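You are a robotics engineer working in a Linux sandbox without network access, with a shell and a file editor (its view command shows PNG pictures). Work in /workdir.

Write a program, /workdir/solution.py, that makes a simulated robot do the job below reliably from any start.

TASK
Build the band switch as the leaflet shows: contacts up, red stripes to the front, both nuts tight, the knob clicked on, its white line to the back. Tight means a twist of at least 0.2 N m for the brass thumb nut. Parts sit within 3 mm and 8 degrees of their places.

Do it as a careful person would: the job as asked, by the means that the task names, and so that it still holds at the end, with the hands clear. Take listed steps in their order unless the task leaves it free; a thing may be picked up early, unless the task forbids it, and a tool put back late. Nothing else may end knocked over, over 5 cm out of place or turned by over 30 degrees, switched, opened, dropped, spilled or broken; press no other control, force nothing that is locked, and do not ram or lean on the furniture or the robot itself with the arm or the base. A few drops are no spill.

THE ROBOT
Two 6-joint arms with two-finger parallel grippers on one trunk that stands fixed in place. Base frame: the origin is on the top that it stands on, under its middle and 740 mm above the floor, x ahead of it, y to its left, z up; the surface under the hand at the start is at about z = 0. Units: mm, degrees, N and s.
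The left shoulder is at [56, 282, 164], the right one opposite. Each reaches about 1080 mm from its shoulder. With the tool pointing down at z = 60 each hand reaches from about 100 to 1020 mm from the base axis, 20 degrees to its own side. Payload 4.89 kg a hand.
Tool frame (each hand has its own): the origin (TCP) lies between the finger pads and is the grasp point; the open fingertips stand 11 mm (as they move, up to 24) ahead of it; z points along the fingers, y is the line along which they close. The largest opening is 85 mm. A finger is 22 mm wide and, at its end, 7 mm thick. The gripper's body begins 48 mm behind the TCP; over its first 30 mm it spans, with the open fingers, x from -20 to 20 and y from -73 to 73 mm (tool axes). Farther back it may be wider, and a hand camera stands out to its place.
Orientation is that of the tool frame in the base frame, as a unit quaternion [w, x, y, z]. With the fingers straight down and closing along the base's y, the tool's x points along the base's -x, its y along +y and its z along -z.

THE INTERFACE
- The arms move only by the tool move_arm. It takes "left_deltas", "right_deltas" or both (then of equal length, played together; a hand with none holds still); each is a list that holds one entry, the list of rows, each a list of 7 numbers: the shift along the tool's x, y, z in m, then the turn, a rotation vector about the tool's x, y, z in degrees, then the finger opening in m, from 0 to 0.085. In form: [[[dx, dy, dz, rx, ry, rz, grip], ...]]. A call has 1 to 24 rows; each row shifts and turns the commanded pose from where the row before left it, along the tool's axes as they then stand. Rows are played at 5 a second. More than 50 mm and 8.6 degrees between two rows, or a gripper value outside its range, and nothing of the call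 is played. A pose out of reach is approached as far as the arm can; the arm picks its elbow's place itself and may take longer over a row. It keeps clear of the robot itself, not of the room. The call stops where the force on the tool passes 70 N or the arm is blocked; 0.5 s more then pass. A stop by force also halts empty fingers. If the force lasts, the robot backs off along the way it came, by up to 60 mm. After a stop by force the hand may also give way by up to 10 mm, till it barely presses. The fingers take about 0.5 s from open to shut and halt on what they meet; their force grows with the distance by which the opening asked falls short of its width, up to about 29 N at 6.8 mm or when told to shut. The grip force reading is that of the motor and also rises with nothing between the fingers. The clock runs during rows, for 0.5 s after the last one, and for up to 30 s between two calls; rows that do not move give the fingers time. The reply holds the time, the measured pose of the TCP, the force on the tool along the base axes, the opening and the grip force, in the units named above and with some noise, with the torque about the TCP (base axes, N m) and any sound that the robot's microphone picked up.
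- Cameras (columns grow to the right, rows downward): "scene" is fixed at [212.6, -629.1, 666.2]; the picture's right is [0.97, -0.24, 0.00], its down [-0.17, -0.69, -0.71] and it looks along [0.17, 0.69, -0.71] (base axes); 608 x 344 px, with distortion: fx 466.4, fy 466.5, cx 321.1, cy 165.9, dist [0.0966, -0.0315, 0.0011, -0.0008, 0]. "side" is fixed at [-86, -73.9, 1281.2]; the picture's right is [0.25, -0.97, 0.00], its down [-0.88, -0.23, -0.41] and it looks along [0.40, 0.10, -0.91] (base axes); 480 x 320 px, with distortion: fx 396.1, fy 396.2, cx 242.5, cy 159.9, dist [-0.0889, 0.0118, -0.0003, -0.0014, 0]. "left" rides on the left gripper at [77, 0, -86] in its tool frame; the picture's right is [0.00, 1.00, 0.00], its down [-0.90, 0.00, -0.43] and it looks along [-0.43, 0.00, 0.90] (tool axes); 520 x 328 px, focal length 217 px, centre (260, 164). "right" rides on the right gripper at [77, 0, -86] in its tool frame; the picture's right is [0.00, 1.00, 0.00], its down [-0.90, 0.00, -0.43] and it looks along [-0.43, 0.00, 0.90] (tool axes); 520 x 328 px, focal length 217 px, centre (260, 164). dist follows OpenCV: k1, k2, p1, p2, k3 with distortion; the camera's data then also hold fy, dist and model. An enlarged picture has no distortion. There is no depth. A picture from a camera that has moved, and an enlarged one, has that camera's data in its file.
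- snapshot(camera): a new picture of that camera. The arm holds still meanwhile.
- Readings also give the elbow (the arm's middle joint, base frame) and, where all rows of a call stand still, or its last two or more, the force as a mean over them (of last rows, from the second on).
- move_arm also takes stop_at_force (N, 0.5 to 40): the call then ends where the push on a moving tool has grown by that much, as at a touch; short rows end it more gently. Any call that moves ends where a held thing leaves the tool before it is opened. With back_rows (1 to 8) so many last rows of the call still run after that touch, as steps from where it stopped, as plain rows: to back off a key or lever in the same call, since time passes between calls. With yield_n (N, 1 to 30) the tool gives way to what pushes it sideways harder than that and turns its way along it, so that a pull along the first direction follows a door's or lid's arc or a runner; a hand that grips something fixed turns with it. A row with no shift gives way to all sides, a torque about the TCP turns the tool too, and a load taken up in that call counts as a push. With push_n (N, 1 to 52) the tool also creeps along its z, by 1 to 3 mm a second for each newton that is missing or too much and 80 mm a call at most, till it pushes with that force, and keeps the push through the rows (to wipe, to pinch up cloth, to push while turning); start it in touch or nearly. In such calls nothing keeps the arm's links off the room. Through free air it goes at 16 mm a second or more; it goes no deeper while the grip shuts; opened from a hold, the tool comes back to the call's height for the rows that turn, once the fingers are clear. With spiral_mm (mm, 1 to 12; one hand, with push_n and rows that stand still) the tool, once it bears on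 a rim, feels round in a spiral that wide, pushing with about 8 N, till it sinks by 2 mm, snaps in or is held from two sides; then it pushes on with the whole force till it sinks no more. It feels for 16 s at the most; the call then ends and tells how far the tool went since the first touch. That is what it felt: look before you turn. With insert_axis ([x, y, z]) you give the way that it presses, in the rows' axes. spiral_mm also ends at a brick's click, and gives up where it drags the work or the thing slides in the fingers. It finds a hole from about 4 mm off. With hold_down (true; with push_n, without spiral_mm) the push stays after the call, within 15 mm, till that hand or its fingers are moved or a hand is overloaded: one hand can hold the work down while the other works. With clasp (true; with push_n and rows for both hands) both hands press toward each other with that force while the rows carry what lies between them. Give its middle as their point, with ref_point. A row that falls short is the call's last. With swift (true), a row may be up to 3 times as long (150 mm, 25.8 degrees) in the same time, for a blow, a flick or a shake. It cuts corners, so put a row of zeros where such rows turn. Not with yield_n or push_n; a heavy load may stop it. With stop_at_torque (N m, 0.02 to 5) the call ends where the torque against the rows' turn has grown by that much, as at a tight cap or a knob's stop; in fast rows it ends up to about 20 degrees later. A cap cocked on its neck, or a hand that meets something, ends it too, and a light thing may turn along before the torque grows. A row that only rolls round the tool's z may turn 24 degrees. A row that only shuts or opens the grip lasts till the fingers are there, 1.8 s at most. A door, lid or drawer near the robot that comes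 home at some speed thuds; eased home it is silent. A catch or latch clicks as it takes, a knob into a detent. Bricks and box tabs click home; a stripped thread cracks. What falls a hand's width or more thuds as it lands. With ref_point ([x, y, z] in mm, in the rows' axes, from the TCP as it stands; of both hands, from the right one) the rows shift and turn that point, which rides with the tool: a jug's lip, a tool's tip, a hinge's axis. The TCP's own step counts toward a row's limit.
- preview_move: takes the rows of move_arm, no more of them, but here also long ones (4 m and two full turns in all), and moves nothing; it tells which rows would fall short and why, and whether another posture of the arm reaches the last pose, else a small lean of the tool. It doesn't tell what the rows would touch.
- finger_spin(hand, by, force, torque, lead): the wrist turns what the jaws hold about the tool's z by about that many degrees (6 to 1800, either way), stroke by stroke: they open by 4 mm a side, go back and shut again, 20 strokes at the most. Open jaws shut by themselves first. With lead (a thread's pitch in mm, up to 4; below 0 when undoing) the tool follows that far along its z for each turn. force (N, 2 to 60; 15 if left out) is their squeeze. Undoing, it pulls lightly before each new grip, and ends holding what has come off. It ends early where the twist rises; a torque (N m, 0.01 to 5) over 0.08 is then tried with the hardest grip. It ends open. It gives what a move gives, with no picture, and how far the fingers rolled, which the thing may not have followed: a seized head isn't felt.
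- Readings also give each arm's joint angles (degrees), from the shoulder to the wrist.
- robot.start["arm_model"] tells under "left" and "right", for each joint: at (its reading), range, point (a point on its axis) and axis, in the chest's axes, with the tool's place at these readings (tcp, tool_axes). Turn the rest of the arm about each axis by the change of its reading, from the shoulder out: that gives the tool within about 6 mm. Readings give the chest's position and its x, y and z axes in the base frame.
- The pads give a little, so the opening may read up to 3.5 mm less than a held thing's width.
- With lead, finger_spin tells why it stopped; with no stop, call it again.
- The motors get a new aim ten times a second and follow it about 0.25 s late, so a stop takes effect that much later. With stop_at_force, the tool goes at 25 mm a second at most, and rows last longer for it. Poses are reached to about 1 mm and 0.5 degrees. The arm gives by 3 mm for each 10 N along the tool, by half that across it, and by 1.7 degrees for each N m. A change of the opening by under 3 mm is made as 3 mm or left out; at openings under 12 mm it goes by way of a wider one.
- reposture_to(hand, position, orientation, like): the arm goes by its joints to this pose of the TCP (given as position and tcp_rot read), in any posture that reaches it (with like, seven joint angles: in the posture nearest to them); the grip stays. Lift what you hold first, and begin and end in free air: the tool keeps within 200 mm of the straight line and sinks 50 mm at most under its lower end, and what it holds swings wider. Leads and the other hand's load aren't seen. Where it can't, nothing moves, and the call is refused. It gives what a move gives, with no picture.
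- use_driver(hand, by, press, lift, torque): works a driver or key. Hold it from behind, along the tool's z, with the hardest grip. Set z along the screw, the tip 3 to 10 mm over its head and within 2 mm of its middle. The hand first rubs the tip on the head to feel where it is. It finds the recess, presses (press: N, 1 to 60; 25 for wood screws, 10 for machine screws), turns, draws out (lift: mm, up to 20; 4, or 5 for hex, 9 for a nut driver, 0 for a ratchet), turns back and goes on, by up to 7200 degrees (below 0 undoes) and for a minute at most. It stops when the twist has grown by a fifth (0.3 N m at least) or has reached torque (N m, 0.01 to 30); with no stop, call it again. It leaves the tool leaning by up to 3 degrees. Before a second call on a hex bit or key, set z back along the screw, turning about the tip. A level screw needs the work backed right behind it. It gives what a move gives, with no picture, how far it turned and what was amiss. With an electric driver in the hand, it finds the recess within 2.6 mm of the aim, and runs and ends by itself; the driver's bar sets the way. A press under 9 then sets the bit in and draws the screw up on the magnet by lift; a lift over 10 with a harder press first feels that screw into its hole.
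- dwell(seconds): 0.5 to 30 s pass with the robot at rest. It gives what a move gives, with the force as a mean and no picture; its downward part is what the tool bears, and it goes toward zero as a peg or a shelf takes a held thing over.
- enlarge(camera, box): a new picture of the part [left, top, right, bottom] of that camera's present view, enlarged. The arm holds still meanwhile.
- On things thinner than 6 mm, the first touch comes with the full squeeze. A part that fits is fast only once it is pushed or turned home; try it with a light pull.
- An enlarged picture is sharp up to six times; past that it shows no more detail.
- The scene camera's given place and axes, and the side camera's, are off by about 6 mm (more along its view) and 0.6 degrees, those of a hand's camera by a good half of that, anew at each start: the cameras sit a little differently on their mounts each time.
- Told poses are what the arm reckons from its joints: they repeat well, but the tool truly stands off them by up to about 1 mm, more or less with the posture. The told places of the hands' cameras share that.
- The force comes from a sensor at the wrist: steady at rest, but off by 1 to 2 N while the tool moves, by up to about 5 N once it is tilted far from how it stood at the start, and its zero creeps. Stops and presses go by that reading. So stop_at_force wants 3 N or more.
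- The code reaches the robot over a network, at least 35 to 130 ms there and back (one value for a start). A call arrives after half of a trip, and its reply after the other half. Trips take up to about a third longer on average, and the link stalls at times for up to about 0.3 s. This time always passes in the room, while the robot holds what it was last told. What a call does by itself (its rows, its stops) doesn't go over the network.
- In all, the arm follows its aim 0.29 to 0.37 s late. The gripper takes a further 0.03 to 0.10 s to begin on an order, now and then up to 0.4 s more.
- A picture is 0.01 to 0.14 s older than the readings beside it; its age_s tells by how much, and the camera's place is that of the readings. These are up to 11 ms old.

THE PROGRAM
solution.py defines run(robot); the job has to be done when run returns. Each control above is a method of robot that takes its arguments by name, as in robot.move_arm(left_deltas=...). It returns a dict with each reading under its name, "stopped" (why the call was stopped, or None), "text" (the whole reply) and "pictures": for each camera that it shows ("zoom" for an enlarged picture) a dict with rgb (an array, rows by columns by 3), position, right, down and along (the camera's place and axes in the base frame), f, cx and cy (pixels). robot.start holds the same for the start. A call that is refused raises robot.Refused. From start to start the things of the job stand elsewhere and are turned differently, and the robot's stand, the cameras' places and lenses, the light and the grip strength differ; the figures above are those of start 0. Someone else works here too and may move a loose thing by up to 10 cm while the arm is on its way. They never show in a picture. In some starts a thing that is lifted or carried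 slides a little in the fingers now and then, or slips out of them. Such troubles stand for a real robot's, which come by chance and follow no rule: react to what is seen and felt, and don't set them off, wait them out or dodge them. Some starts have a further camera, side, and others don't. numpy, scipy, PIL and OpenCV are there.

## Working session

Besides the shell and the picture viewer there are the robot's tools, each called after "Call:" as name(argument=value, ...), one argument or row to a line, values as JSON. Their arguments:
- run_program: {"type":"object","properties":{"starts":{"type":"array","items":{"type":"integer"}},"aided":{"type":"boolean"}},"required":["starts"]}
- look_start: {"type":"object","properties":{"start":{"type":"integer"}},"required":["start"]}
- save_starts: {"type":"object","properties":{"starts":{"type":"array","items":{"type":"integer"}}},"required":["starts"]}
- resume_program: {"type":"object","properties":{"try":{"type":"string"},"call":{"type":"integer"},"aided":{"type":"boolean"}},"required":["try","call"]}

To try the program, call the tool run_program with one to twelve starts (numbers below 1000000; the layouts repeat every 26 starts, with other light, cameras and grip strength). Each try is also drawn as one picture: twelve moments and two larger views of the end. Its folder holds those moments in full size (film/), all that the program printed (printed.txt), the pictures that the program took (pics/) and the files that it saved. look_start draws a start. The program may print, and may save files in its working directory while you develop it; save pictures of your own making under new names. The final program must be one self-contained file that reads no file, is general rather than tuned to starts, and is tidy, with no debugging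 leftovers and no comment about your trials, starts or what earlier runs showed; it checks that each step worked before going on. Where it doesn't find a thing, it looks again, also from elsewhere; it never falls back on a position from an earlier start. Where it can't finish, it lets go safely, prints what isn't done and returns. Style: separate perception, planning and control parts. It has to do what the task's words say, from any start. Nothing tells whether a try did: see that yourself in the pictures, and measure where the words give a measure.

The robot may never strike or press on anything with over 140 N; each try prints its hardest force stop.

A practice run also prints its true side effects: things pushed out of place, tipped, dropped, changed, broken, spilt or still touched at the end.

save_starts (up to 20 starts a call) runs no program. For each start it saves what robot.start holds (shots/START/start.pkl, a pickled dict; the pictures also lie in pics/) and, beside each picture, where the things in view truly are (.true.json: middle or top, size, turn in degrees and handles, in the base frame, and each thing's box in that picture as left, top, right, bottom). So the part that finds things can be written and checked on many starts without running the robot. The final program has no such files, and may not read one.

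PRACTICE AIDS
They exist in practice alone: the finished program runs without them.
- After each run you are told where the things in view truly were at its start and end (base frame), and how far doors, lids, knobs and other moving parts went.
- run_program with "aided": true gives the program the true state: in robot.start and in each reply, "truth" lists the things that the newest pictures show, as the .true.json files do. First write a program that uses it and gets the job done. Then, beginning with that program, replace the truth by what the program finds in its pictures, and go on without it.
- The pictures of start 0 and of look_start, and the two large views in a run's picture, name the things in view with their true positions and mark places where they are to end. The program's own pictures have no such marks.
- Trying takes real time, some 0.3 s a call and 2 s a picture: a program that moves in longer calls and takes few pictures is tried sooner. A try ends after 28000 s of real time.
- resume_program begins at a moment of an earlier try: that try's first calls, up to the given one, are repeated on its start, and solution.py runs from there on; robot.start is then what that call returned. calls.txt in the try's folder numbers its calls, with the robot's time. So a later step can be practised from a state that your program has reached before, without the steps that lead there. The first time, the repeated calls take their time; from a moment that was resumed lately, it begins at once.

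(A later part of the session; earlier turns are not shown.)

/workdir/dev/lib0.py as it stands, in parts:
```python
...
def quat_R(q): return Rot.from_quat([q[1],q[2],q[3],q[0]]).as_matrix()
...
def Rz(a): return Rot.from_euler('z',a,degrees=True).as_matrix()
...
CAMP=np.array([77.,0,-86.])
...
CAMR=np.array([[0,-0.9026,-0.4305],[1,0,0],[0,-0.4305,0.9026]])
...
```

```bash
cd /workdir; grep -v sync runs/006_start0/printed.txt | grep -E "^(free|touch|    t|   up|[-0-9]+ [-0-9]+ )" | cut -c1-170; cat > dev/sheet.py <<'E'
import cv2,numpy as np,pickle,sys
def sheet(ims,out,cols=3,scale=1.0,labels=None):
    h=max(i.shape[0] for i in ims); w=max(i.shape[1] for i in ims)
    rows=(len(ims)+cols-1)//cols
    S=np.zeros((rows*h,cols*w,3),np.uint8)
    for k,i in enumerate(ims):
        i=np.ascontiguousarray(i).copy()
        if i.ndim==2: i=np.dstack([i]*3)
        if labels: cv2.putText(i,str(labels[k]),(4,14),0,0.5,(255,255,0),1)
        S[k//cols*h:k//cols*h+i.shape[0],k%cols*w:k%cols*w+i.shape[1]]=i
    if scale!=1: S=cv2.resize(S,None,fx=scale,fy=scale,interpolation=cv2.INTER_AREA if scale<1 else cv2.INTER_CUBIC)
    cv2.imwrite(out,S[:,:,::-1])
if __name__=='__main__':
    L=pickle.load(open(sys.argv[1],'rb')); idx=eval(sys.argv[2])
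    sheet([L[i]['pic']['rgb'] for i in idx],sys.argv[3],labels=['%d %s'%(i,L[i]['tag']) for i in idx])
E
python3 dev/sheet.py runs/006_start0/log.pkl "range(0,12)" pics/a.png;python3 dev/sheet.py runs/006_start0/log.pkl "list(range(12,22))+[22,23]" pics/b.png; python3 dev/sheet.py runs/006_start0/log.pkl "range(22,28)" pics/c.png
```

```text
0 0 [323.6  50.  167.4] t 5.6 p [323.5, 50.1, 167.3] q [0.0, 0.0, 1.0, 0.0] F [0.4, 0.2, 0.9] T [-0.01, 0.06, 0.01] gap 85.3 gf 0.0 stop None
0 15 [355.4  50.  137. ] t 7.4 p [355.9, 50.4, 137.4] q [-0.131, 0.0, 0.991, 0.001] F [0.0, -0.1, 1.1] T [-0.02, -0.05, 0.01] gap 85.3 gf 0.0 stop None
0 -25 [261.2  50.  173.2] t 10.0 p [261.1, 49.9, 174.1] q [0.218, 0.0, 0.976, 0.0] F [0.8, 0.6, 0.0] T [-0.06, 0.09, -0.04] gap 85.3 gf 0.0 stop None
90 0 [300.   73.6 167.4] t 13.8 p [300.3, 74.1, 167.3] q [0.001, -0.706, 0.708, -0.001] F [0.6, 0.3, 0.6] T [-0.06, 0.06, 0.0] gap 85.3 gf 0.1 stop None
90 20 [300.  113.6 131.8] t 15.8 p [299.8, 113.3, 131.6] q [-0.12, -0.696, 0.698, -0.122] F [0.2, 0.7, 0.5] T [-0.07, 0.02, -0.01] gap 85.3 gf 0.1 stop None
-90 0 [300.   26.4 167.4] t 22.6 p [299.4, 27.0, 167.9] q [0.001, 0.707, 0.708, 0.002] F [0.9, 0.6, 0.7] T [-0.09, 0.13, -0.01] gap 85.3 gf 0.1 stop None
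-90 20 [300.  -13.6 131.8] t 24.6 p [299.8, -13.7, 132.1] q [-0.121, 0.696, 0.697, 0.123] F [1.3, -0.5, 1.3] T [-0.01, 0.17, 0.09] gap 85.3 gf 0.1 stop None
45 0 [316.7  66.7 167.4] t 29.6 p [316.6, 66.8, 167.5] q [0.001, -0.384, 0.923, -0.001] F [0.1, 0.1, 0.7] T [-0.02, 0.01, 0.0] gap 85.3 gf 0.0 stop None
free 85 t 57.4 p [299.2, -279.4, 35.3] q [-0.001, 0.708, -0.706, 0.001] F [0.3, 0.0, 0.7] T [0.0, 0.04, 0.0] gap 85.3 gf 0.1 stop None
touch 85 t 60.9 p [299.8, -279.6, 10.9] q [0.0, 0.708, -0.706, 0.001] F [0.8, 0.7, 2.3] T [-0.08, 0.07, 0.02] gap 85.3 gf 0.1 stop stopped in row 14 (right hand): the for
    t 62.0 p [299.7, -279.7, 11.0] q [0.0, 0.708, -0.706, 0.001] F [0.7, 0.5, 2.1] T [-0.07, 0.05, 0.03] gap 85.3 gf 0.0 stop None
   up10 t 63.4 p [299.3, -279.5, 20.9] q [-0.001, 0.708, -0.706, 0.001] F [0.9, 0.2, 0.2] T [-0.03, 0.13, -0.01] gap 85.3 gf 0.0 stop None
free 56 t 65.0 p [300.1, -279.9, 35.2] q [-0.001, 0.708, -0.706, 0.001] F [1.0, 0.5, 0.2] T [-0.08, 0.15, -0.01] gap 56.1 gf 0.1 stop None
touch 56 t 67.8 p [300.4, -279.7, 19.6] q [0.001, -0.707, 0.707, -0.001] F [0.9, -0.1, 2.0] T [0.04, 0.09, 0.0] gap 56.1 gf 0.0 stop stopped in row 10 (right hand): the f
    t 68.9 p [300.3, -279.7, 19.6] q [0.001, -0.707, 0.707, -0.001] F [1.3, 0.1, 1.3] T [0.03, 0.14, 0.01] gap 56.1 gf 0.1 stop None
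   up10 t 70.1 p [300.0, -279.7, 29.9] q [0.001, -0.707, 0.707, -0.001] F [1.1, -0.2, 0.0] T [0.03, 0.16, -0.02] gap 56.1 gf 0.2 stop None
free 30 t 71.8 p [299.8, -279.7, 34.8] q [-0.001, 0.708, -0.706, 0.001] F [0.5, 0.1, 0.5] T [-0.02, 0.08, -0.01] gap 29.9 gf 0.0 stop None
touch 30 t 74.0 p [300.8, -280.4, 23.7] q [-0.001, 0.708, -0.706, 0.001] F [0.8, 0.5, 2.3] T [-0.06, 0.09, 0.04] gap 29.9 gf 0.1 stop stopped in row 8 (right hand): the f
    t 75.1 p [300.7, -280.4, 23.7] q [0.001, -0.707, 0.707, -0.001] F [0.7, 0.2, 1.5] T [0.0, 0.06, 0.03] gap 29.9 gf 0.1 stop None
   up10 t 76.4 p [300.4, -280.3, 33.3] q [-0.001, 0.708, -0.706, 0.001] F [0.5, -0.2, 0.2] T [0.02, 0.07, 0.0] gap 29.9 gf 0.1 stop None
free 26 t 78.1 p [299.4, -280.2, 35.2] q [-0.001, 0.708, -0.706, 0.001] F [0.5, 0.0, 0.3] T [0.0, 0.07, 0.0] gap 25.8 gf 0.0 stop None
touch 26 t 80.2 p [299.6, -280.2, 23.7] q [-0.001, 0.708, -0.706, 0.001] F [1.5, 0.0, 2.2] T [-0.02, 0.15, 0.03] gap 25.8 gf 0.1 stop stopped in row 8 (right hand): the f
    t 81.3 p [299.6, -280.2, 23.7] q [-0.001, 0.708, -0.706, 0.001] F [1.3, 0.3, 2.0] T [-0.04, 0.13, 0.02] gap 25.8 gf 0.1 stop None
   up10 t 82.6 p [299.5, -280.3, 34.2] q [-0.001, 0.708, -0.706, 0.001] F [0.6, -0.1, 0.5] T [0.01, 0.09, -0.01] gap 25.8 gf 0.1 stop None
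free 14 t 84.6 p [300.8, -279.5, 34.0] q [-0.001, 0.708, -0.706, 0.001] F [0.6, 0.1, 0.3] T [-0.01, 0.08, 0.0] gap 13.9 gf 0.0 stop None
touch 14 t 86.7 p [300.5, -279.6, 24.4] q [-0.001, 0.708, -0.706, 0.001] F [0.5, 0.6, 0.8] T [-0.09, 0.06, 0.04] gap 13.9 gf 0.1 stop stopped in row 7 (right hand): the f
    t 87.8 p [300.5, -279.6, 24.6] q [-0.001, 0.708, -0.706, 0.001] F [0.5, 0.7, 0.8] T [-0.1, 0.07, 0.04] gap 13.9 gf 0.0 stop None
   up10 t 89.2 p [300.1, -279.4, 34.2] q [-0.001, 0.708, -0.706, 0.001] F [0.3, 0.1, 0.8] T [-0.01, 0.05, 0.0] gap 13.9 gf 0.0 stop None
free 0 t 90.9 p [300.1, -280.5, 34.6] q [-0.001, 0.708, -0.706, 0.001] F [0.7, 0.5, 0.9] T [-0.07, 0.09, 0.01] gap 0.0 gf 21.4 stop None
touch 0 t 93.1 p [300.0, -280.5, 23.8] q [-0.001, 0.708, -0.706, 0.001] F [1.0, -0.3, 1.0] T [0.05, 0.14, 0.02] gap 0.0 gf 21.8 stop stopped in row 8 (right hand): the fo
    t 94.2 p [300.0, -280.5, 23.8] q [-0.001, 0.708, -0.706, 0.001] F [0.5, -0.2, 1.6] T [0.04, 0.11, 0.02] gap 0.0 gf 21.6 stop None
   up10 t 95.4 p [299.9, -280.4, 34.3] q [-0.001, 0.708, -0.706, 0.001] F [0.5, 0.4, 0.5] T [-0.06, 0.07, 0.0] gap 0.0 gf 22.1 stop None
```

View /workdir/pics/a.png

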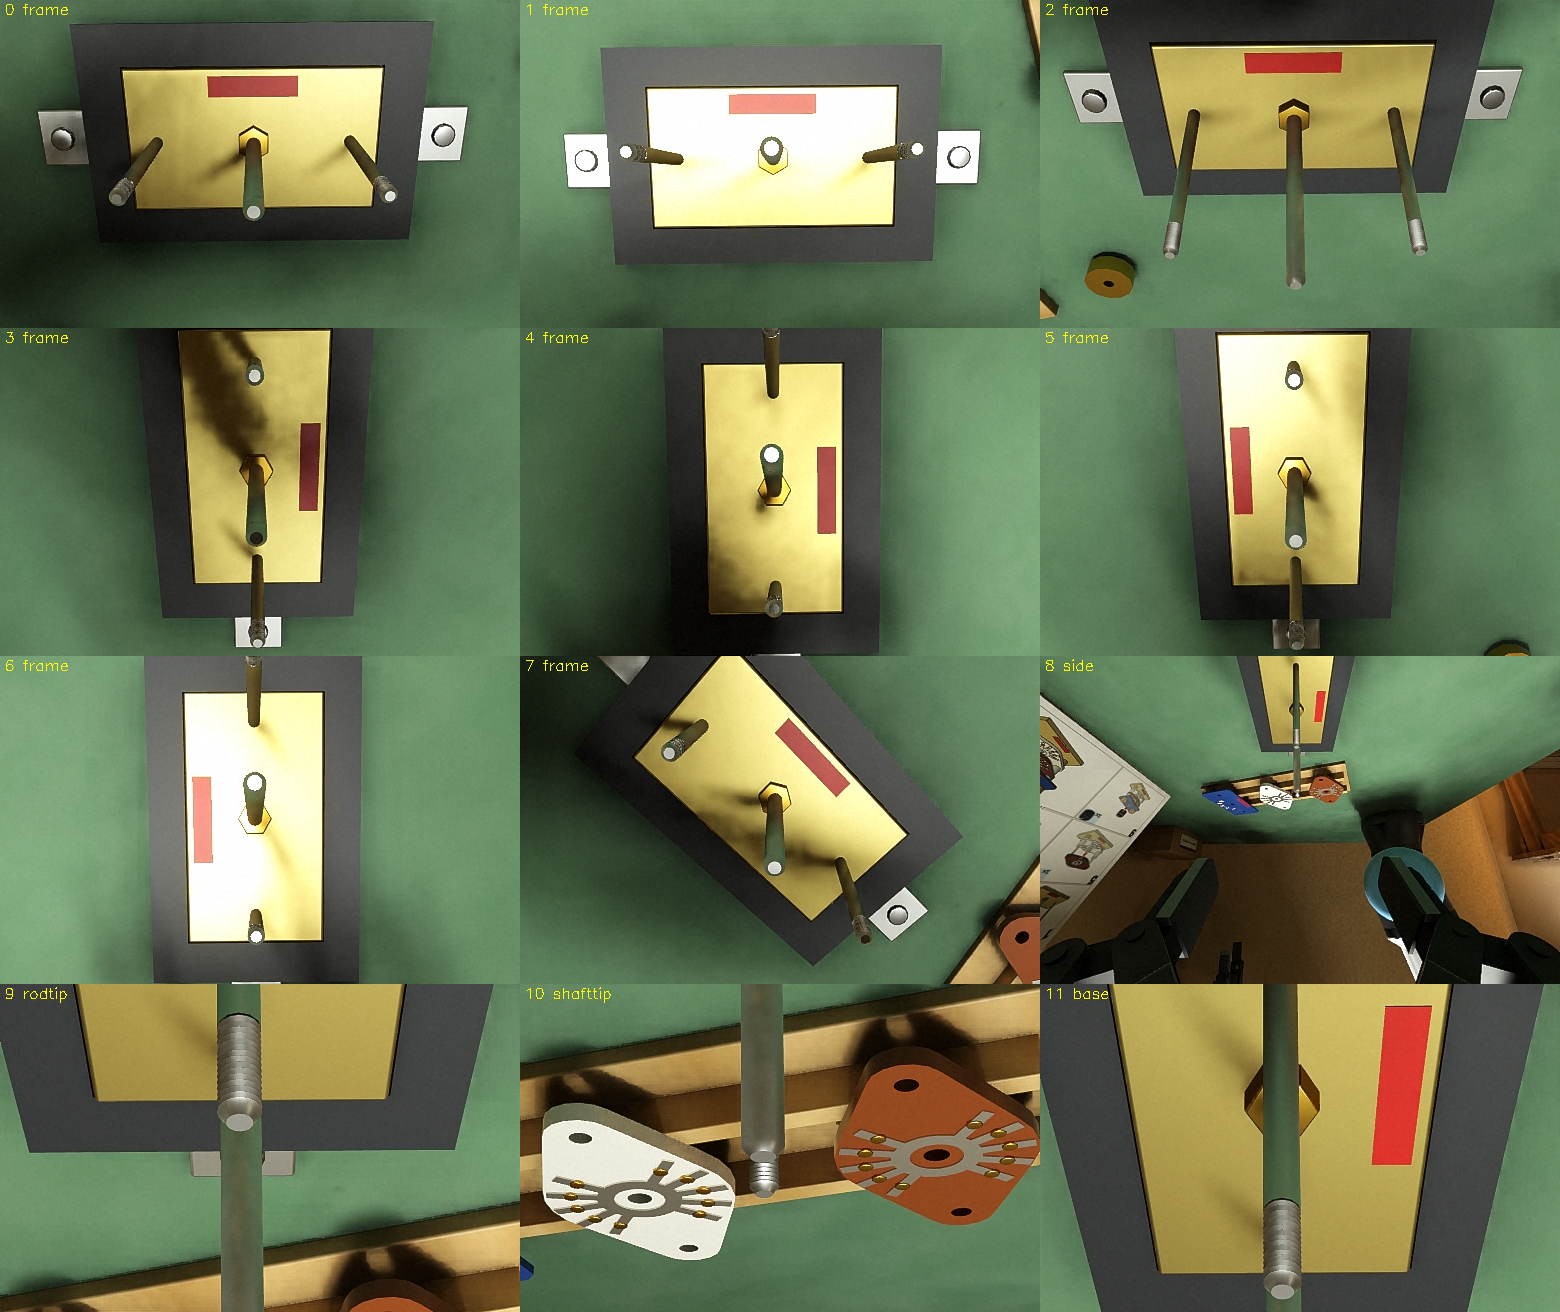

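View /workdir/pics/b.png

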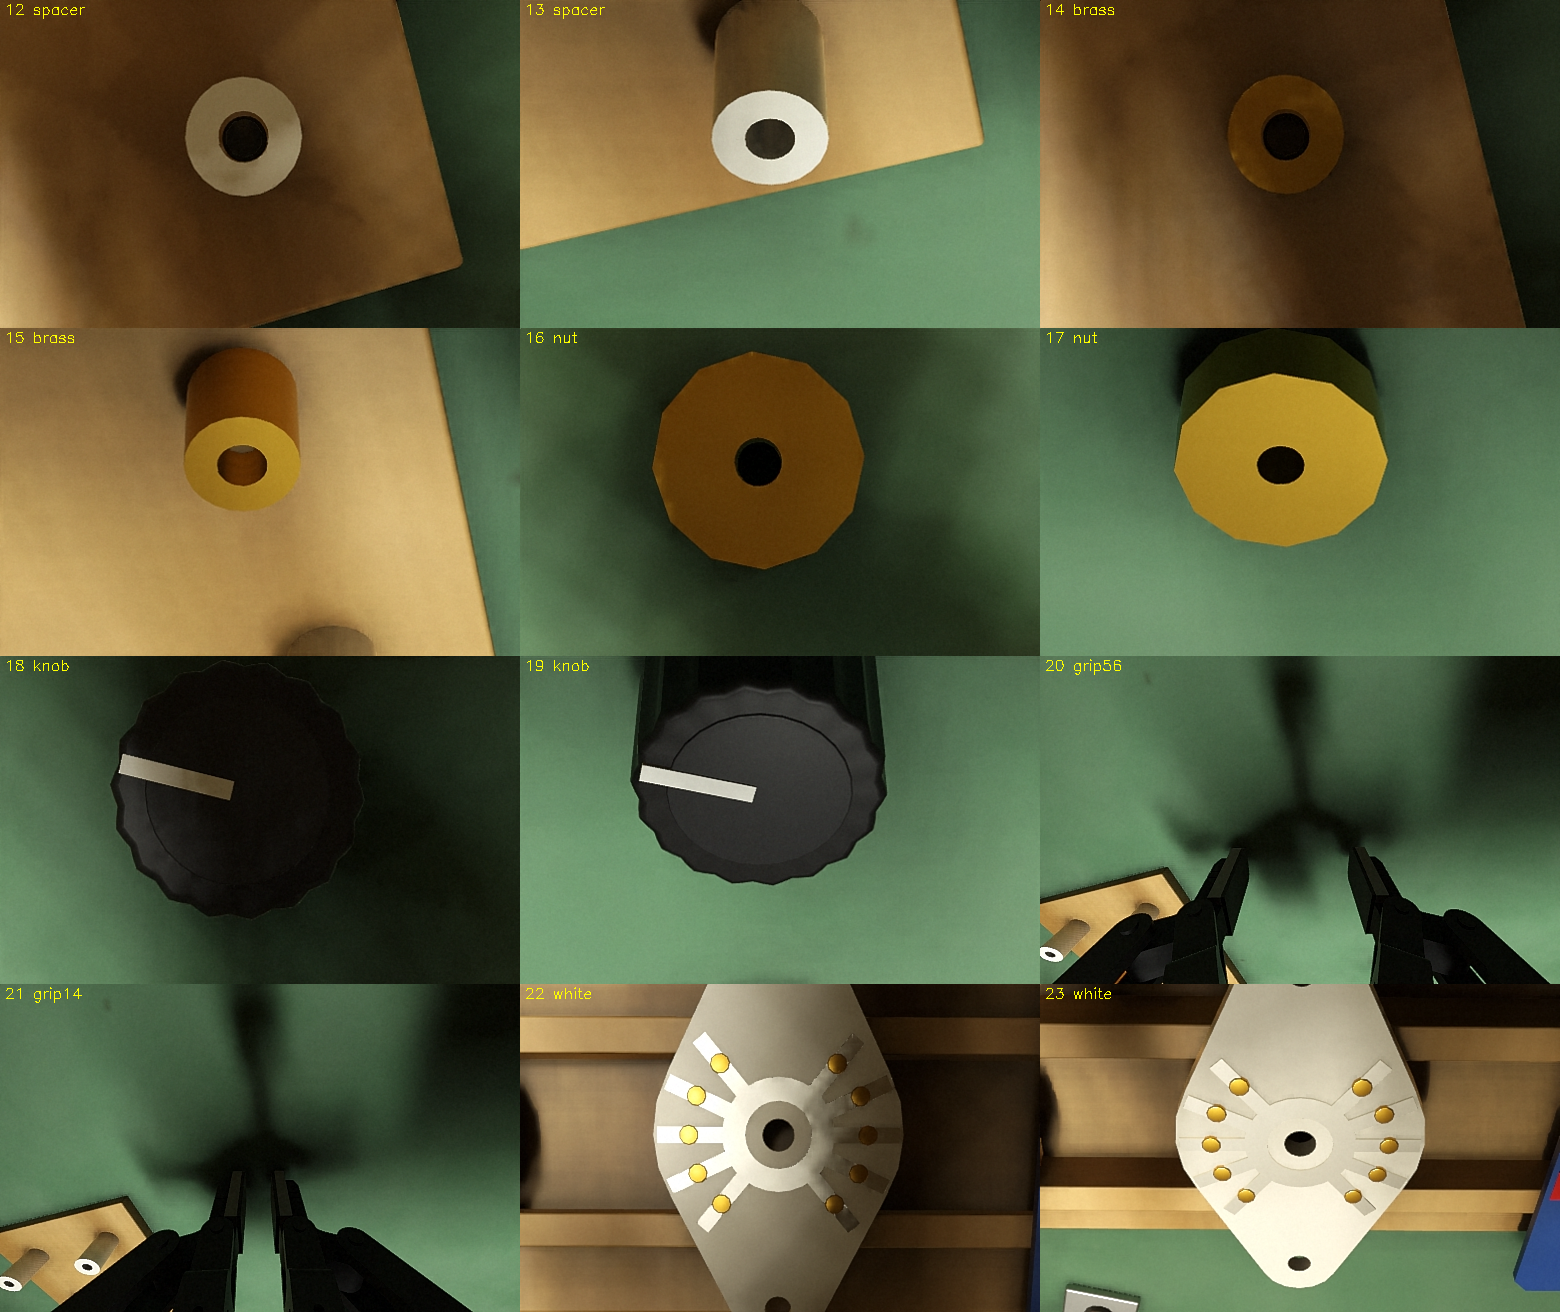

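View /workdir/pics/c.png

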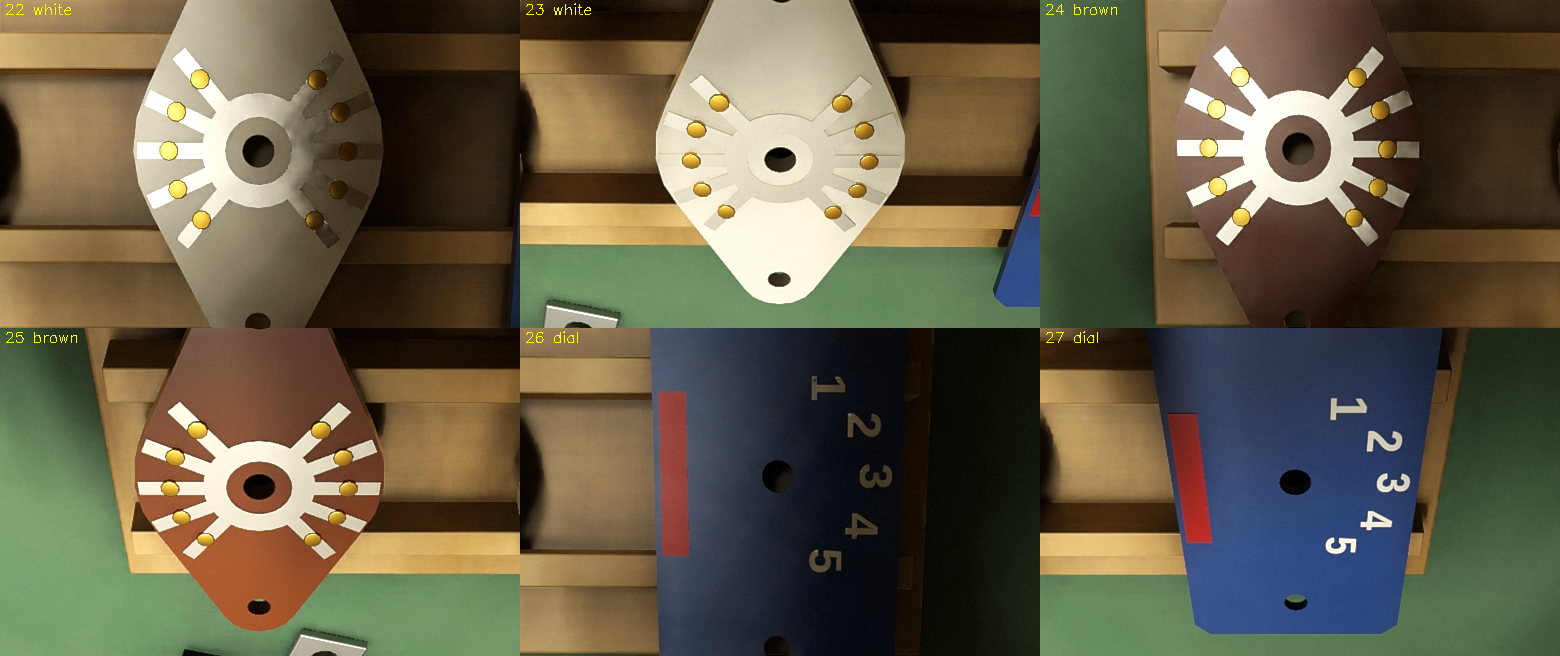

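```bash
cd /workdir; python3 - <<'E'
import sys; sys.path.insert(0,'dev')
from sheet import *
D=[pickle.load(open(f'shots/{s}/start.pkl','rb')) for s in range(26)]
sheet([d['pictures']['scene']['rgb'] for d in D],'pics/a.png',cols=5,scale=0.55,labels=list(range(26)))
sheet([d['pictures']['left']['rgb'][::-1,::-1] for d in D],'pics/b.png',cols=5,scale=0.7,labels=list(range(26)))
for s,d in enumerate(D): print(s,[(c,p['rgb'].shape[:2],p['f']) for c,p in d['pictures'].items()], (np.array(d['pictures']['right']['position'])-d['right_position']).round(1), (np.array(d['pictures']['left']['position'])-d['left_position']).round(1))
E
```

```text
0 [('scene', (344, 608), 466.4), ('right', (328, 520), 217.4), ('left', (328, 520), 217.4), ('side', (320, 480), 396.1)] [-75.4   0.5  86.1] [-77.1  -0.3  85.6]
1 [('scene', (344, 608), 466.4), ('right', (328, 520), 217.4), ('left', (328, 520), 217.4), ('side', (320, 480), 396.1)] [-75.6  -1.3  86.1] [-77.5   0.   85.6]
2 [('scene', (344, 608), 466.4), ('right', (328, 520), 217.4), ('left', (328, 520), 217.4), ('side', (320, 480), 396.1)] [-76.7   0.6  86.3] [-77.1  -0.3  86.1]
3 [('scene', (344, 608), 440.4), ('right', (328, 520), 217.4), ('left', (328, 520), 217.4), ('side', (320, 480), 391.2)] [-78.    0.3  86.2] [-76.1   0.5  86.1]
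4 [('scene', (344, 608), 264.0), ('right', (328, 520), 217.4), ('left', (328, 520), 217.4), ('side', (320, 480), 381.7)] [-78.2   0.4  86.2] [-76.5   0.2  86. ]
5 [('scene', (344, 608), 466.4), ('right', (328, 520), 217.4), ('left', (328, 520), 217.4), ('side', (320, 480), 396.1)] [-76.8   1.5  86.1] [-76.2  -0.5  85.8]
6 [('scene', (344, 608), 443.2), ('right', (328, 520), 217.4), ('left', (328, 520), 217.4), ('side', (320, 480), 374.3)] [-77.6   0.7  86.3] [-76.    0.2  86.1]
7 [('scene', (344, 608), 466.4), ('right', (328, 520), 217.4), ('left', (328, 520), 217.4), ('side', (320, 480), 396.1)] [-76.1   1.3  85.8] [-76.9  -0.7  85.6]
8 [('scene', (344, 608), 466.4), ('right', (328, 520), 217.4), ('left', (328, 520), 217.4), ('side', (320, 480), 395.8)] [-77.4   0.6  85.6] [-76.5  -0.1  85.8]
9 [('scene', (344, 608), 466.4), ('right', (328, 520), 217.4), ('left', (328, 520), 217.4), ('side', (320, 480), 318.2)] [-75.9   0.2  86.2] [-77.1  -0.7  85.9]
10 [('scene', (344, 608), 456.3), ('right', (328, 520), 217.4), ('left', (328, 520), 217.4), ('side', (320, 480), 347.4)] [-75.3  -0.2  86.5] [-77.3  -0.6  85.8]
11 [('scene', (344, 608), 466.4), ('right', (328, 520), 217.4), ('left', (328, 520), 217.4), ('side', (320, 480), 374.5)] [-76.5  -0.7  86.2] [-77.9   0.2  85.5]
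12 [('scene', (344, 608), 466.4), ('right', (328, 520), 217.4), ('left', (328, 520), 217.4), ('side', (320, 480), 312.0)] [-76.2   1.2  86. ] [-76.5  -0.5  85.8]
13 [('scene', (344, 608), 466.4), ('right', (328, 520), 217.4), ('left', (328, 520), 217.4), ('side', (320, 480), 289.6)] [-77.    1.1  86.1] [-76.3  -0.7  85.9]
14 [('scene', (344, 608), 466.4), ('right', (328, 520), 217.4), ('left', (328, 520), 217.4), ('side', (320, 480), 298.8)] [-78.1   0.5  85.7] [-76.1   0.2  86.4]
15 [('scene', (344, 608), 426.9), ('right', (328, 520), 217.4), ('left', (328, 520), 217.4), ('side', (320, 480), 396.1)] [-77.6   0.5  86.2] [-76.4  -0.1  85.8]
16 [('scene', (344, 608), 466.4), ('right', (328, 520), 217.4), ('left', (328, 520), 217.4), ('side', (320, 480), 370.9)] [-76.1  -0.7  86.2] [-77.3   0.   85.7]
17 [('scene', (344, 608), 466.4), ('right', (328, 520), 217.4), ('left', (328, 520), 217.4), ('side', (320, 480), 396.1)] [-77.5  -0.4  86.2] [-76.9   0.3  86.1]
18 [('scene', (344, 608), 395.6), ('right', (328, 520), 217.4), ('left', (328, 520), 217.4), ('side', (320, 480), 359.2)] [-76.8  -1.7  86. ] [-77.3   0.2  85.9]
19 [('scene', (344, 608), 466.4), ('right', (328, 520), 217.4), ('left', (328, 520), 217.4), ('side', (320, 480), 396.1)] [-78.2   0.2  86.2] [-76.2   0.4  86. ]
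20 [('scene', (344, 608), 403.5), ('right', (328, 520), 217.4), ('left', (328, 520), 217.4), ('side', (320, 480), 396.1)] [-77.9   0.4  85.7] [-76.2   0.   85.9]
21 [('scene', (344, 608), 406.0), ('right', (328, 520), 217.4), ('left', (328, 520), 217.4), ('side', (320, 480), 375.8)] [-78.2   0.4  86. ] [-76.1   0.3  85.7]
22 [('scene', (344, 608), 459.9), ('right', (328, 520), 217.4), ('left', (328, 520), 217.4), ('side', (320, 480), 376.3)] [-77.7  -0.2  86.1] [-76.6   0.1  85.8]
23 [('scene', (344, 608), 466.4), ('right', (328, 520), 217.4), ('left', (328, 520), 217.4), ('side', (320, 480), 293.9)] [-77.4   0.8  86.4] [-76.4  -0.3  85.8]
24 [('scene', (344, 608), 435.6), ('right', (328, 520), 217.4), ('left', (328, 520), 217.4), ('side', (320, 480), 390.5)] [-75.6   0.3  85.8] [-77.   -0.3  85.7]
25 [('scene', (344, 608), 466.4), ('right', (328, 520), 217.4), ('left', (328, 520), 217.4), ('side', (320, 480), 339.0)] [-77.8  -0.9  86.2] [-76.5   0.6  86. ]
```

View /workdir/pics/a.png

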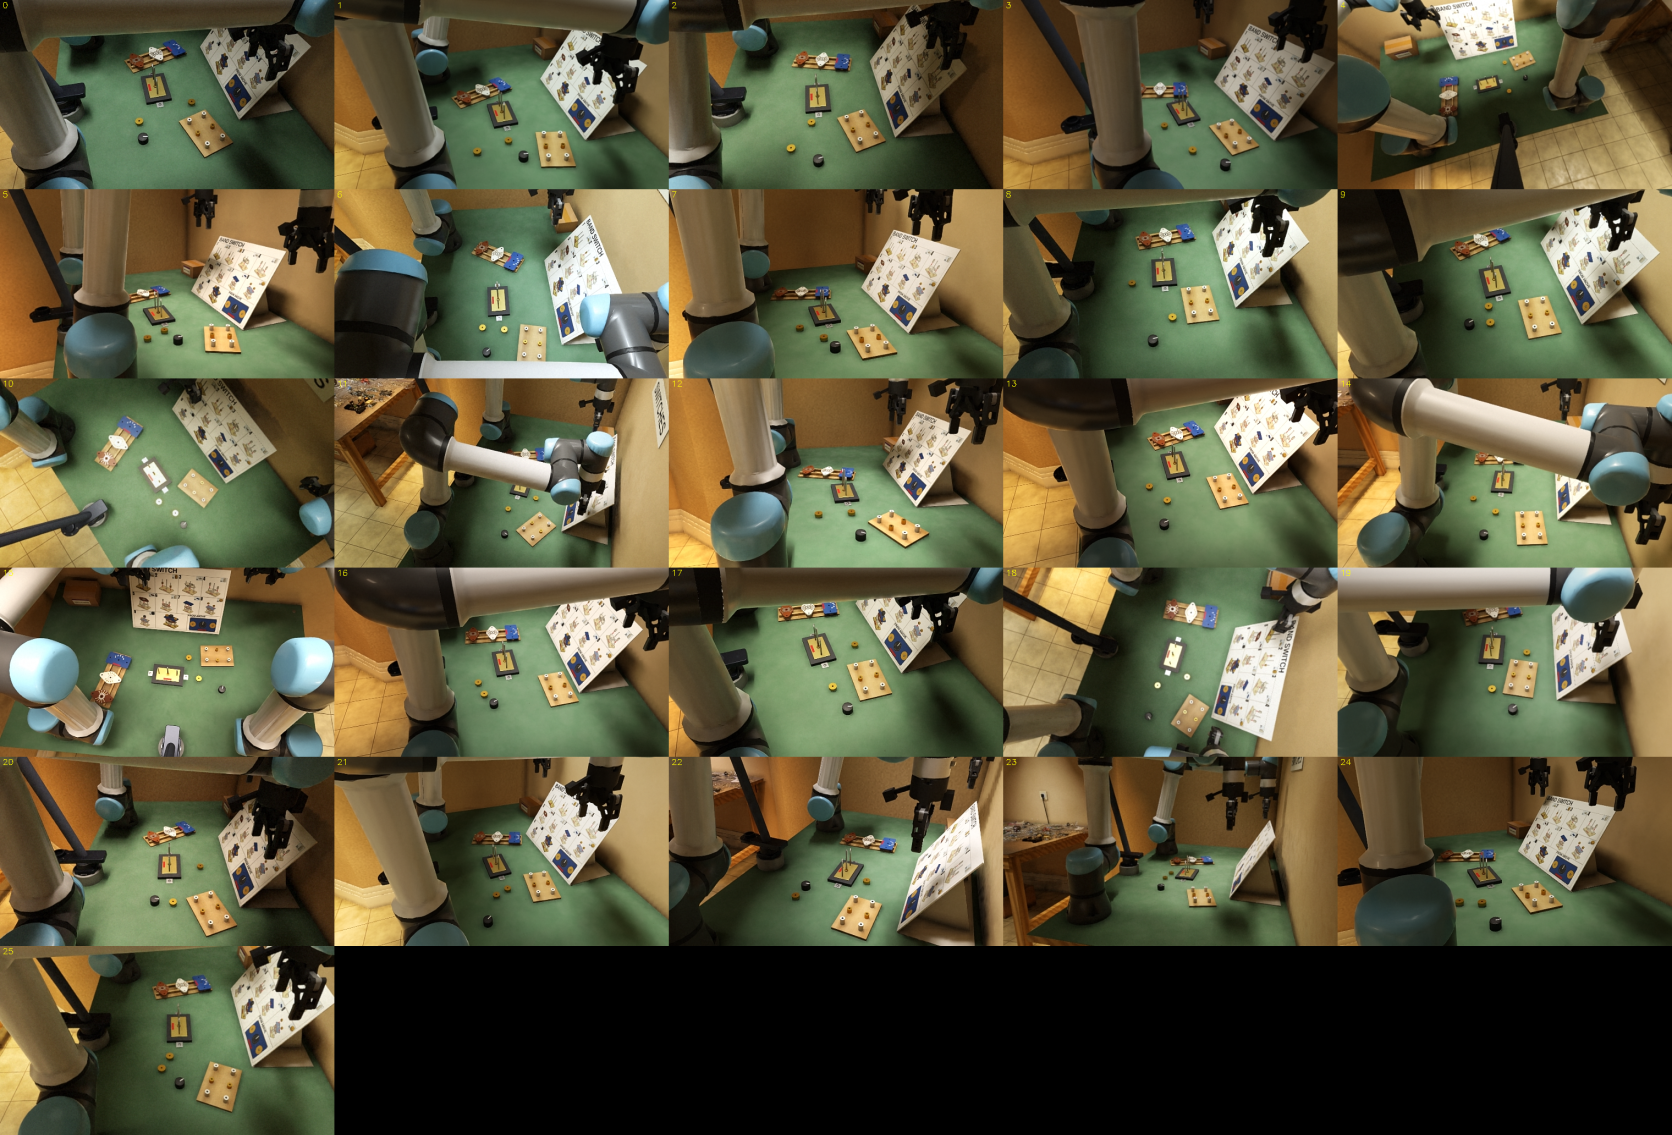

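View /workdir/pics/b.png

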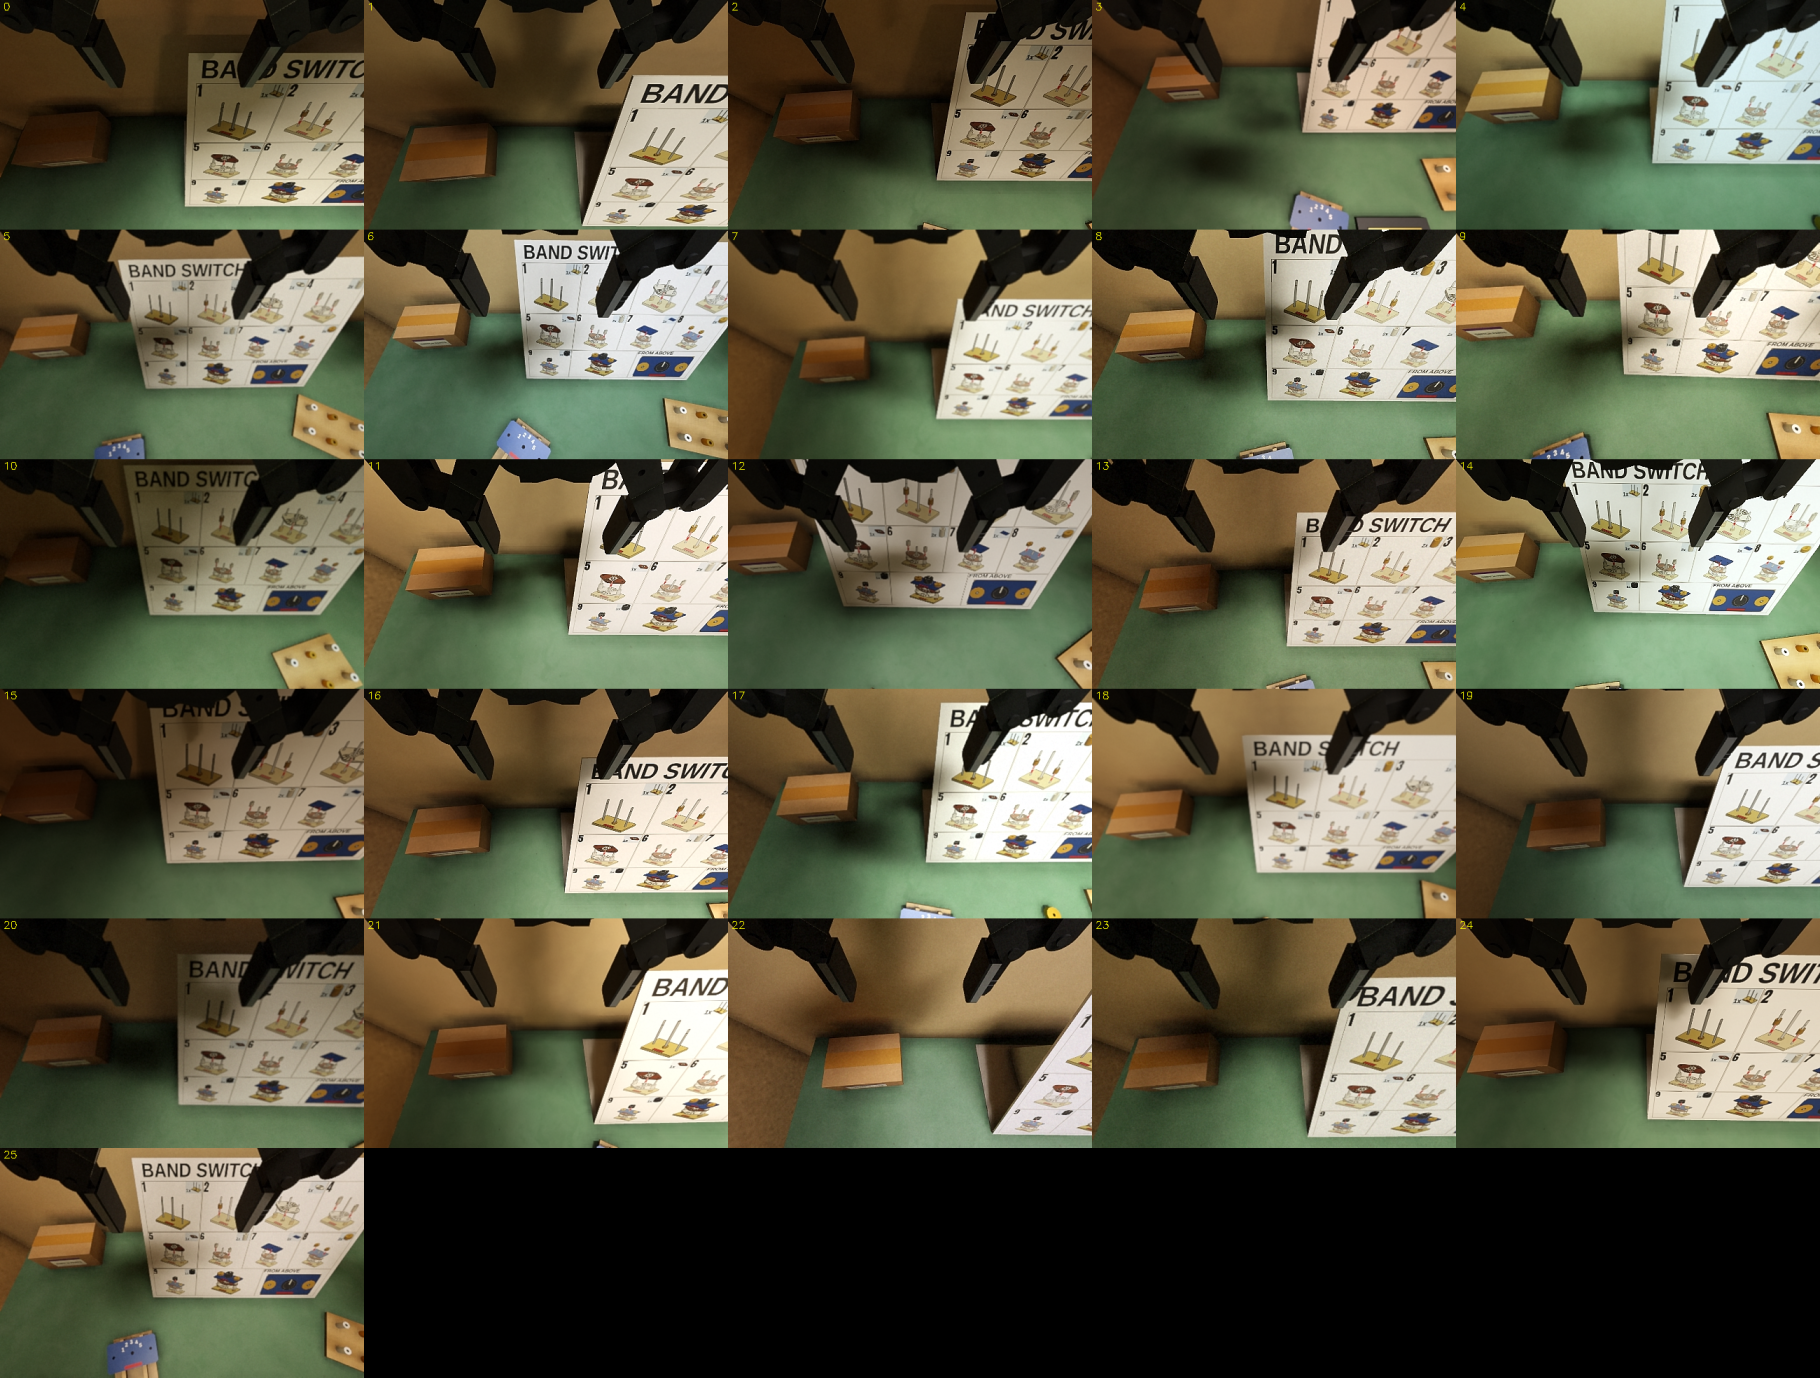

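```bash
cd /workdir; cat > dev/m1.py <<'E'
import sys; sys.path.insert(0,'dev')
from sheet import *
from lib0 import *
from scipy.optimize import least_squares
from scipy.ndimage import map_coordinates
L=pickle.load(open('runs/006_start0/log.pkl','rb'))
for l in L[:8]+L[22:24]:
    p=np.array(l['r'].get(l['side']+'_position',l['last'][l['side']+'_position'])); R=quat_R(l['r'].get(l['side']+'_tcp_rot',l['last'][l['side']+'_tcp_rot']))
    pic=l['pic']; A=np.stack([pic['right'],pic['down'],pic['along']],1)
    print((R.T@(pic['position']-p)).round(2), Rot.from_matrix(CAMR.T@R.T@A).as_rotvec(degrees=True).round(2), pic['f'],pic['cx'],pic['cy'],l['box'],pic['age_s'],pic['rgb'].shape)
print(L[0]['r'].keys(), L[0]['pic'].keys())
print(L[0]['r']['text'])
E
python3 dev/m1.py
```

```text
[ 75.4   0.5 -86.1] [ 0.   -0.02  0.05] 557.0 260.0 276.8 [159, 56, 361, 184] 0.097 (328, 520, 3)
[ 75.22   0.39 -86.73] [ 0.09 -0.05 -0.  ] 509.2 260.0 267.1 [149, 50, 371, 190] 0.069 (328, 520, 3)
[ 75.39   0.2  -85.72] [ 0.02 -0.02 -0.  ] 584.4 260.0 282.3 [164, 59, 356, 181] 0.066 (328, 520, 3)
[ 76.5   -1.46 -86.5 ] [ 0.1  -0.02 -0.07] 557.0 260.0 276.8 [159, 56, 361, 184] 0.087 (328, 520, 3)
[ 76.61  -0.95 -86.43] [ 0.05 -0.05 -0.01] 509.2 260.0 267.1 [149, 50, 371, 190] 0.072 (328, 520, 3)
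[ 76.92   1.58 -86.39] [ 0.01 -0.06 -0.  ] 557.0 260.0 276.8 [159, 56, 361, 184] 0.071 (328, 520, 3)
[ 77.38   1.46 -86.12] [-0.03 -0.01  0.03] 509.2 260.0 267.1 [149, 50, 371, 190] 0.067 (328, 520, 3)
[ 75.64  -0.77 -86.08] [ 0.02 -0.06  0.  ] 557.0 260.0 276.8 [159, 56, 361, 184] 0.094 (328, 520, 3)
[ 76.66  -0.63 -86.09] [-0.11 -0.    0.01] 742.7 260.0 314.3 [184, 72, 336, 168] 0.085 (328, 520, 3)
[ 76.53  -0.21 -85.77] [ 0.05 -0.02  0.02] 742.7 260.0 314.3 [184, 72, 336, 168] 0.078 (328, 520, 3)
dict_keys(['stopped', 'text', '2.56 times; it has an f, cx and cy of its own', 'truth']) dict_keys(['position', 'right', 'down', 'along', 'f', 'cx', 'cy', 'age_s', 'rgb'])
2.56 times; it has an f, cx and cy of its own
```

```bash
cd /workdir; cat > dev/fit0.py <<'E'
import sys; sys.path.insert(0,'dev')
from sheet import *
from lib0 import *
from scipy.optimize import least_squares
class View:
    def __init__(s,l,usetcp=True):
        pic=l['pic']; s.rgb=pic['rgb']; s.f,s.cx,s.cy=pic['f'],pic['cx'],pic['cy']
        A=np.stack([pic['right'],pic['down'],pic['along']],1); s.A0=Rot.from_matrix(A).as_matrix()
        s.R=s.A0@CAMR.T
        s.tcp=np.array(l['last'][l['side']+'_position']) if usetcp else pic['position']-s.R@CAMP
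        s.img=cv2.GaussianBlur(np.sqrt(s.rgb.astype(np.float32)+4),(0,0),0.7)
        s.set(np.zeros(6))
    def set(s,m):
        s.pos=s.tcp+s.R@(CAMP+m[:3]); s.A=s.A0@Rot.from_rotvec(m[3:6],degrees=True).as_matrix()
    def proj(s,P):
        d=(P-s.pos)@s.A
        return d[...,:2]/d[...,2:]*s.f+[s.cx,s.cy]
    def plane(s,uv,z):
        uv=np.atleast_2d(uv); r=np.c_[(uv-[s.cx,s.cy])/s.f,np.ones(len(uv))]@s.A.T
        return s.pos+r*((z-s.pos[2])/r[:,2:])
    def ortho(s,c,hx,hy,res,yaw=0):
        X,Y=np.meshgrid(np.arange(-hx,hx+1e-6,res),np.arange(hy,-hy-1e-6,-res))
        P=np.stack([X,Y,0*X],-1)@Rz(yaw).T+c
        uv=(s.proj(P)-0.5).astype(np.float32)
        return cv2.remap(s.rgb,uv[...,0],uv[...,1],cv2.INTER_CUBIC)
def measure(v,P,T,reach):
    uv=v.proj(P); t=v.proj(P+0.05*T)-uv; t/=np.linalg.norm(t,axis=1,keepdims=True); n=np.c_[t[:,1],-t[:,0]]
    s=np.arange(-reach-1,reach+1.01,0.5)
    pr=0
    for k in(-1,0,1):
        q=(uv[:,None]+k*t[:,None]+s[None,:,None]*n[:,None]-0.5).astype(np.float32)
        pr=pr+cv2.remap(v.img,q[...,0],q[...,1],cv2.INTER_LINEAR,borderMode=cv2.BORDER_REPLICATE)/3
    g=np.linalg.norm(pr[:,2:]-pr[:,:-2],axis=2); s=s[1:-1]
    i=np.argmax(g[:,1:-1]*np.exp(-0.5*(s[1:-1]/reach)**2),1)+1; k=np.arange(len(P))
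    a,b,c=g[k,i-1],g[k,i],g[k,i+1]
    off=s[i]+0.5*np.clip(0.5*(a-c)/np.minimum(a-2*b+c,-1e-6),-1,1)
    h,w=v.img.shape[:2]
    ok=(b>=a)&(b>=c)&(b>0.25)&(uv[:,0]>3)&(uv[:,0]<w-3)&(uv[:,1]>3)&(uv[:,1]<h-3)
    return uv+off[:,None]*n,n,ok
def rect(cx,cy,hx,hy,z,n=12):
    C=np.array([[-hx,-hy],[hx,-hy],[hx,hy],[-hx,hy]]); P=[];T=[]
    for i in range(4):
        a,b=C[i],C[(i+1)%4]
        for t in np.linspace(0.1,0.9,n): P.append([*(a+(b-a)*t+[cx,cy]),z]); T.append([*((b-a)/np.linalg.norm(b-a)),0])
    return np.array(P),np.array(T)
def circ(cx,cy,r,z,n=16):
    a=np.arange(n)*2*np.pi/n
    return np.c_[cx+r*np.cos(a),cy+r*np.sin(a),z+0*a],np.c_[-np.sin(a),np.cos(a),0*a]
def cat(*s): return np.vstack([a for a,b in s]),np.vstack([b for a,b in s])
def draw(v,P,ok=None,sc=1):
    im=cv2.resize(v.rgb,None,fx=sc,fy=sc) if sc!=1 else v.rgb.copy()
    for k,u in enumerate(v.proj(P)):
        if np.abs(u).max()<5000: cv2.circle(im,(int(u[0]*sc*16-8),int(u[1]*sc*16-8)),12,(0,255,255) if ok is None or ok[k] else (255,0,255),-1,cv2.LINE_AA,4)
    return im
E
cat > dev/m2.py <<'E'
from fit0 import *
L=pickle.load(open('runs/006_start0/log.pkl','rb'))
for usetcp in (True,False):
    V=[View(l,usetcp) for l in L[:8]]
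    names=['x','y','yaw','zp','phx','phy','zh','hhx','hhy','sx','shx','shy','zs','rod','zr','rr','zt','rt']
    x0=np.array([0]*6+[300,50,0,14,29,52,12,45,68,-21.5,4,18,14.2,40,92,1.5,103,1.9],float)
    def model(x,tips):
        d=dict(zip(names,x[6:]))
        S=[rect(0,0,d['phx'],d['phy'],d['zp']),rect(0,0,d['hhx'],d['hhy'],d['zh']),rect(d['sx'],0,d['shx'],d['shy'],d['zs'],8)]
        if tips: S+=[circ(0,d['rod'],d['rr'],d['zr']),circ(0,-d['rod'],d['rr'],d['zr']),circ(0,0,d['rt'],d['zt'])]
        P,T=cat(*S); R=Rz(d['yaw'])
        return P@R.T+[d['x'],d['y'],0],T@R.T
    x=x0.copy()
    for reach,tips in((16,0),(10,0),(6,0),(3,0),(7,1),(4,1),(3,1),(2,1),(2,1)):
        M=[]
        for v in V: v.set(x[:6]); M.append(measure(v,*model(x,tips),reach))
        def res(x):
            P,_=model(x,tips); out=[]
            for v,(q,n,ok) in zip(V,M):
                v.set(x[:6]); out.append(((v.proj(P)-q)*n).sum(1)[ok])
            return np.concatenate(out+[(x-x0)*0.05])
        s=least_squares(res,x,loss='cauchy',f_scale=reach/6); x=s.x
        print(reach,np.median(np.abs(s.fun)).round(3),x[:6].round(2))
    print(dict(zip(names,x[6:].round(2).tolist())))
    sheet([draw(v,model(x,1)[0],m[2]) for v,m in zip(V,M)],'pics/a.png')
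    np.save('dev/mount%d.npy'%usetcp,x)
    # per view shift
    for v,(q,n,ok) in zip(V,M):
        P,_=model(x,1)
        s=least_squares(lambda d:((v.proj(P+d)-q)*n).sum(1)[ok],np.zeros(3),loss='cauchy',f_scale=0.3); print(s.x.round(2),np.median(np.abs(s.fun)).round(3))
E
cd /workdir; PYTHONPATH=dev python3 dev/m2.py
```

```text
Traceback (most recent call last):
  File "/workdir/dev/m2.py", line 1, in <module>
    from fit0 import *
  File "/workdir/dev/fit0.py", line 2, in <module>
    from sheet import *
  File "/workdir/dev/sheet.py", line 1, in <module>
    import cv2,numpy as np,pickle,sys
ModuleNotFoundError: No module named 'cv2'
```

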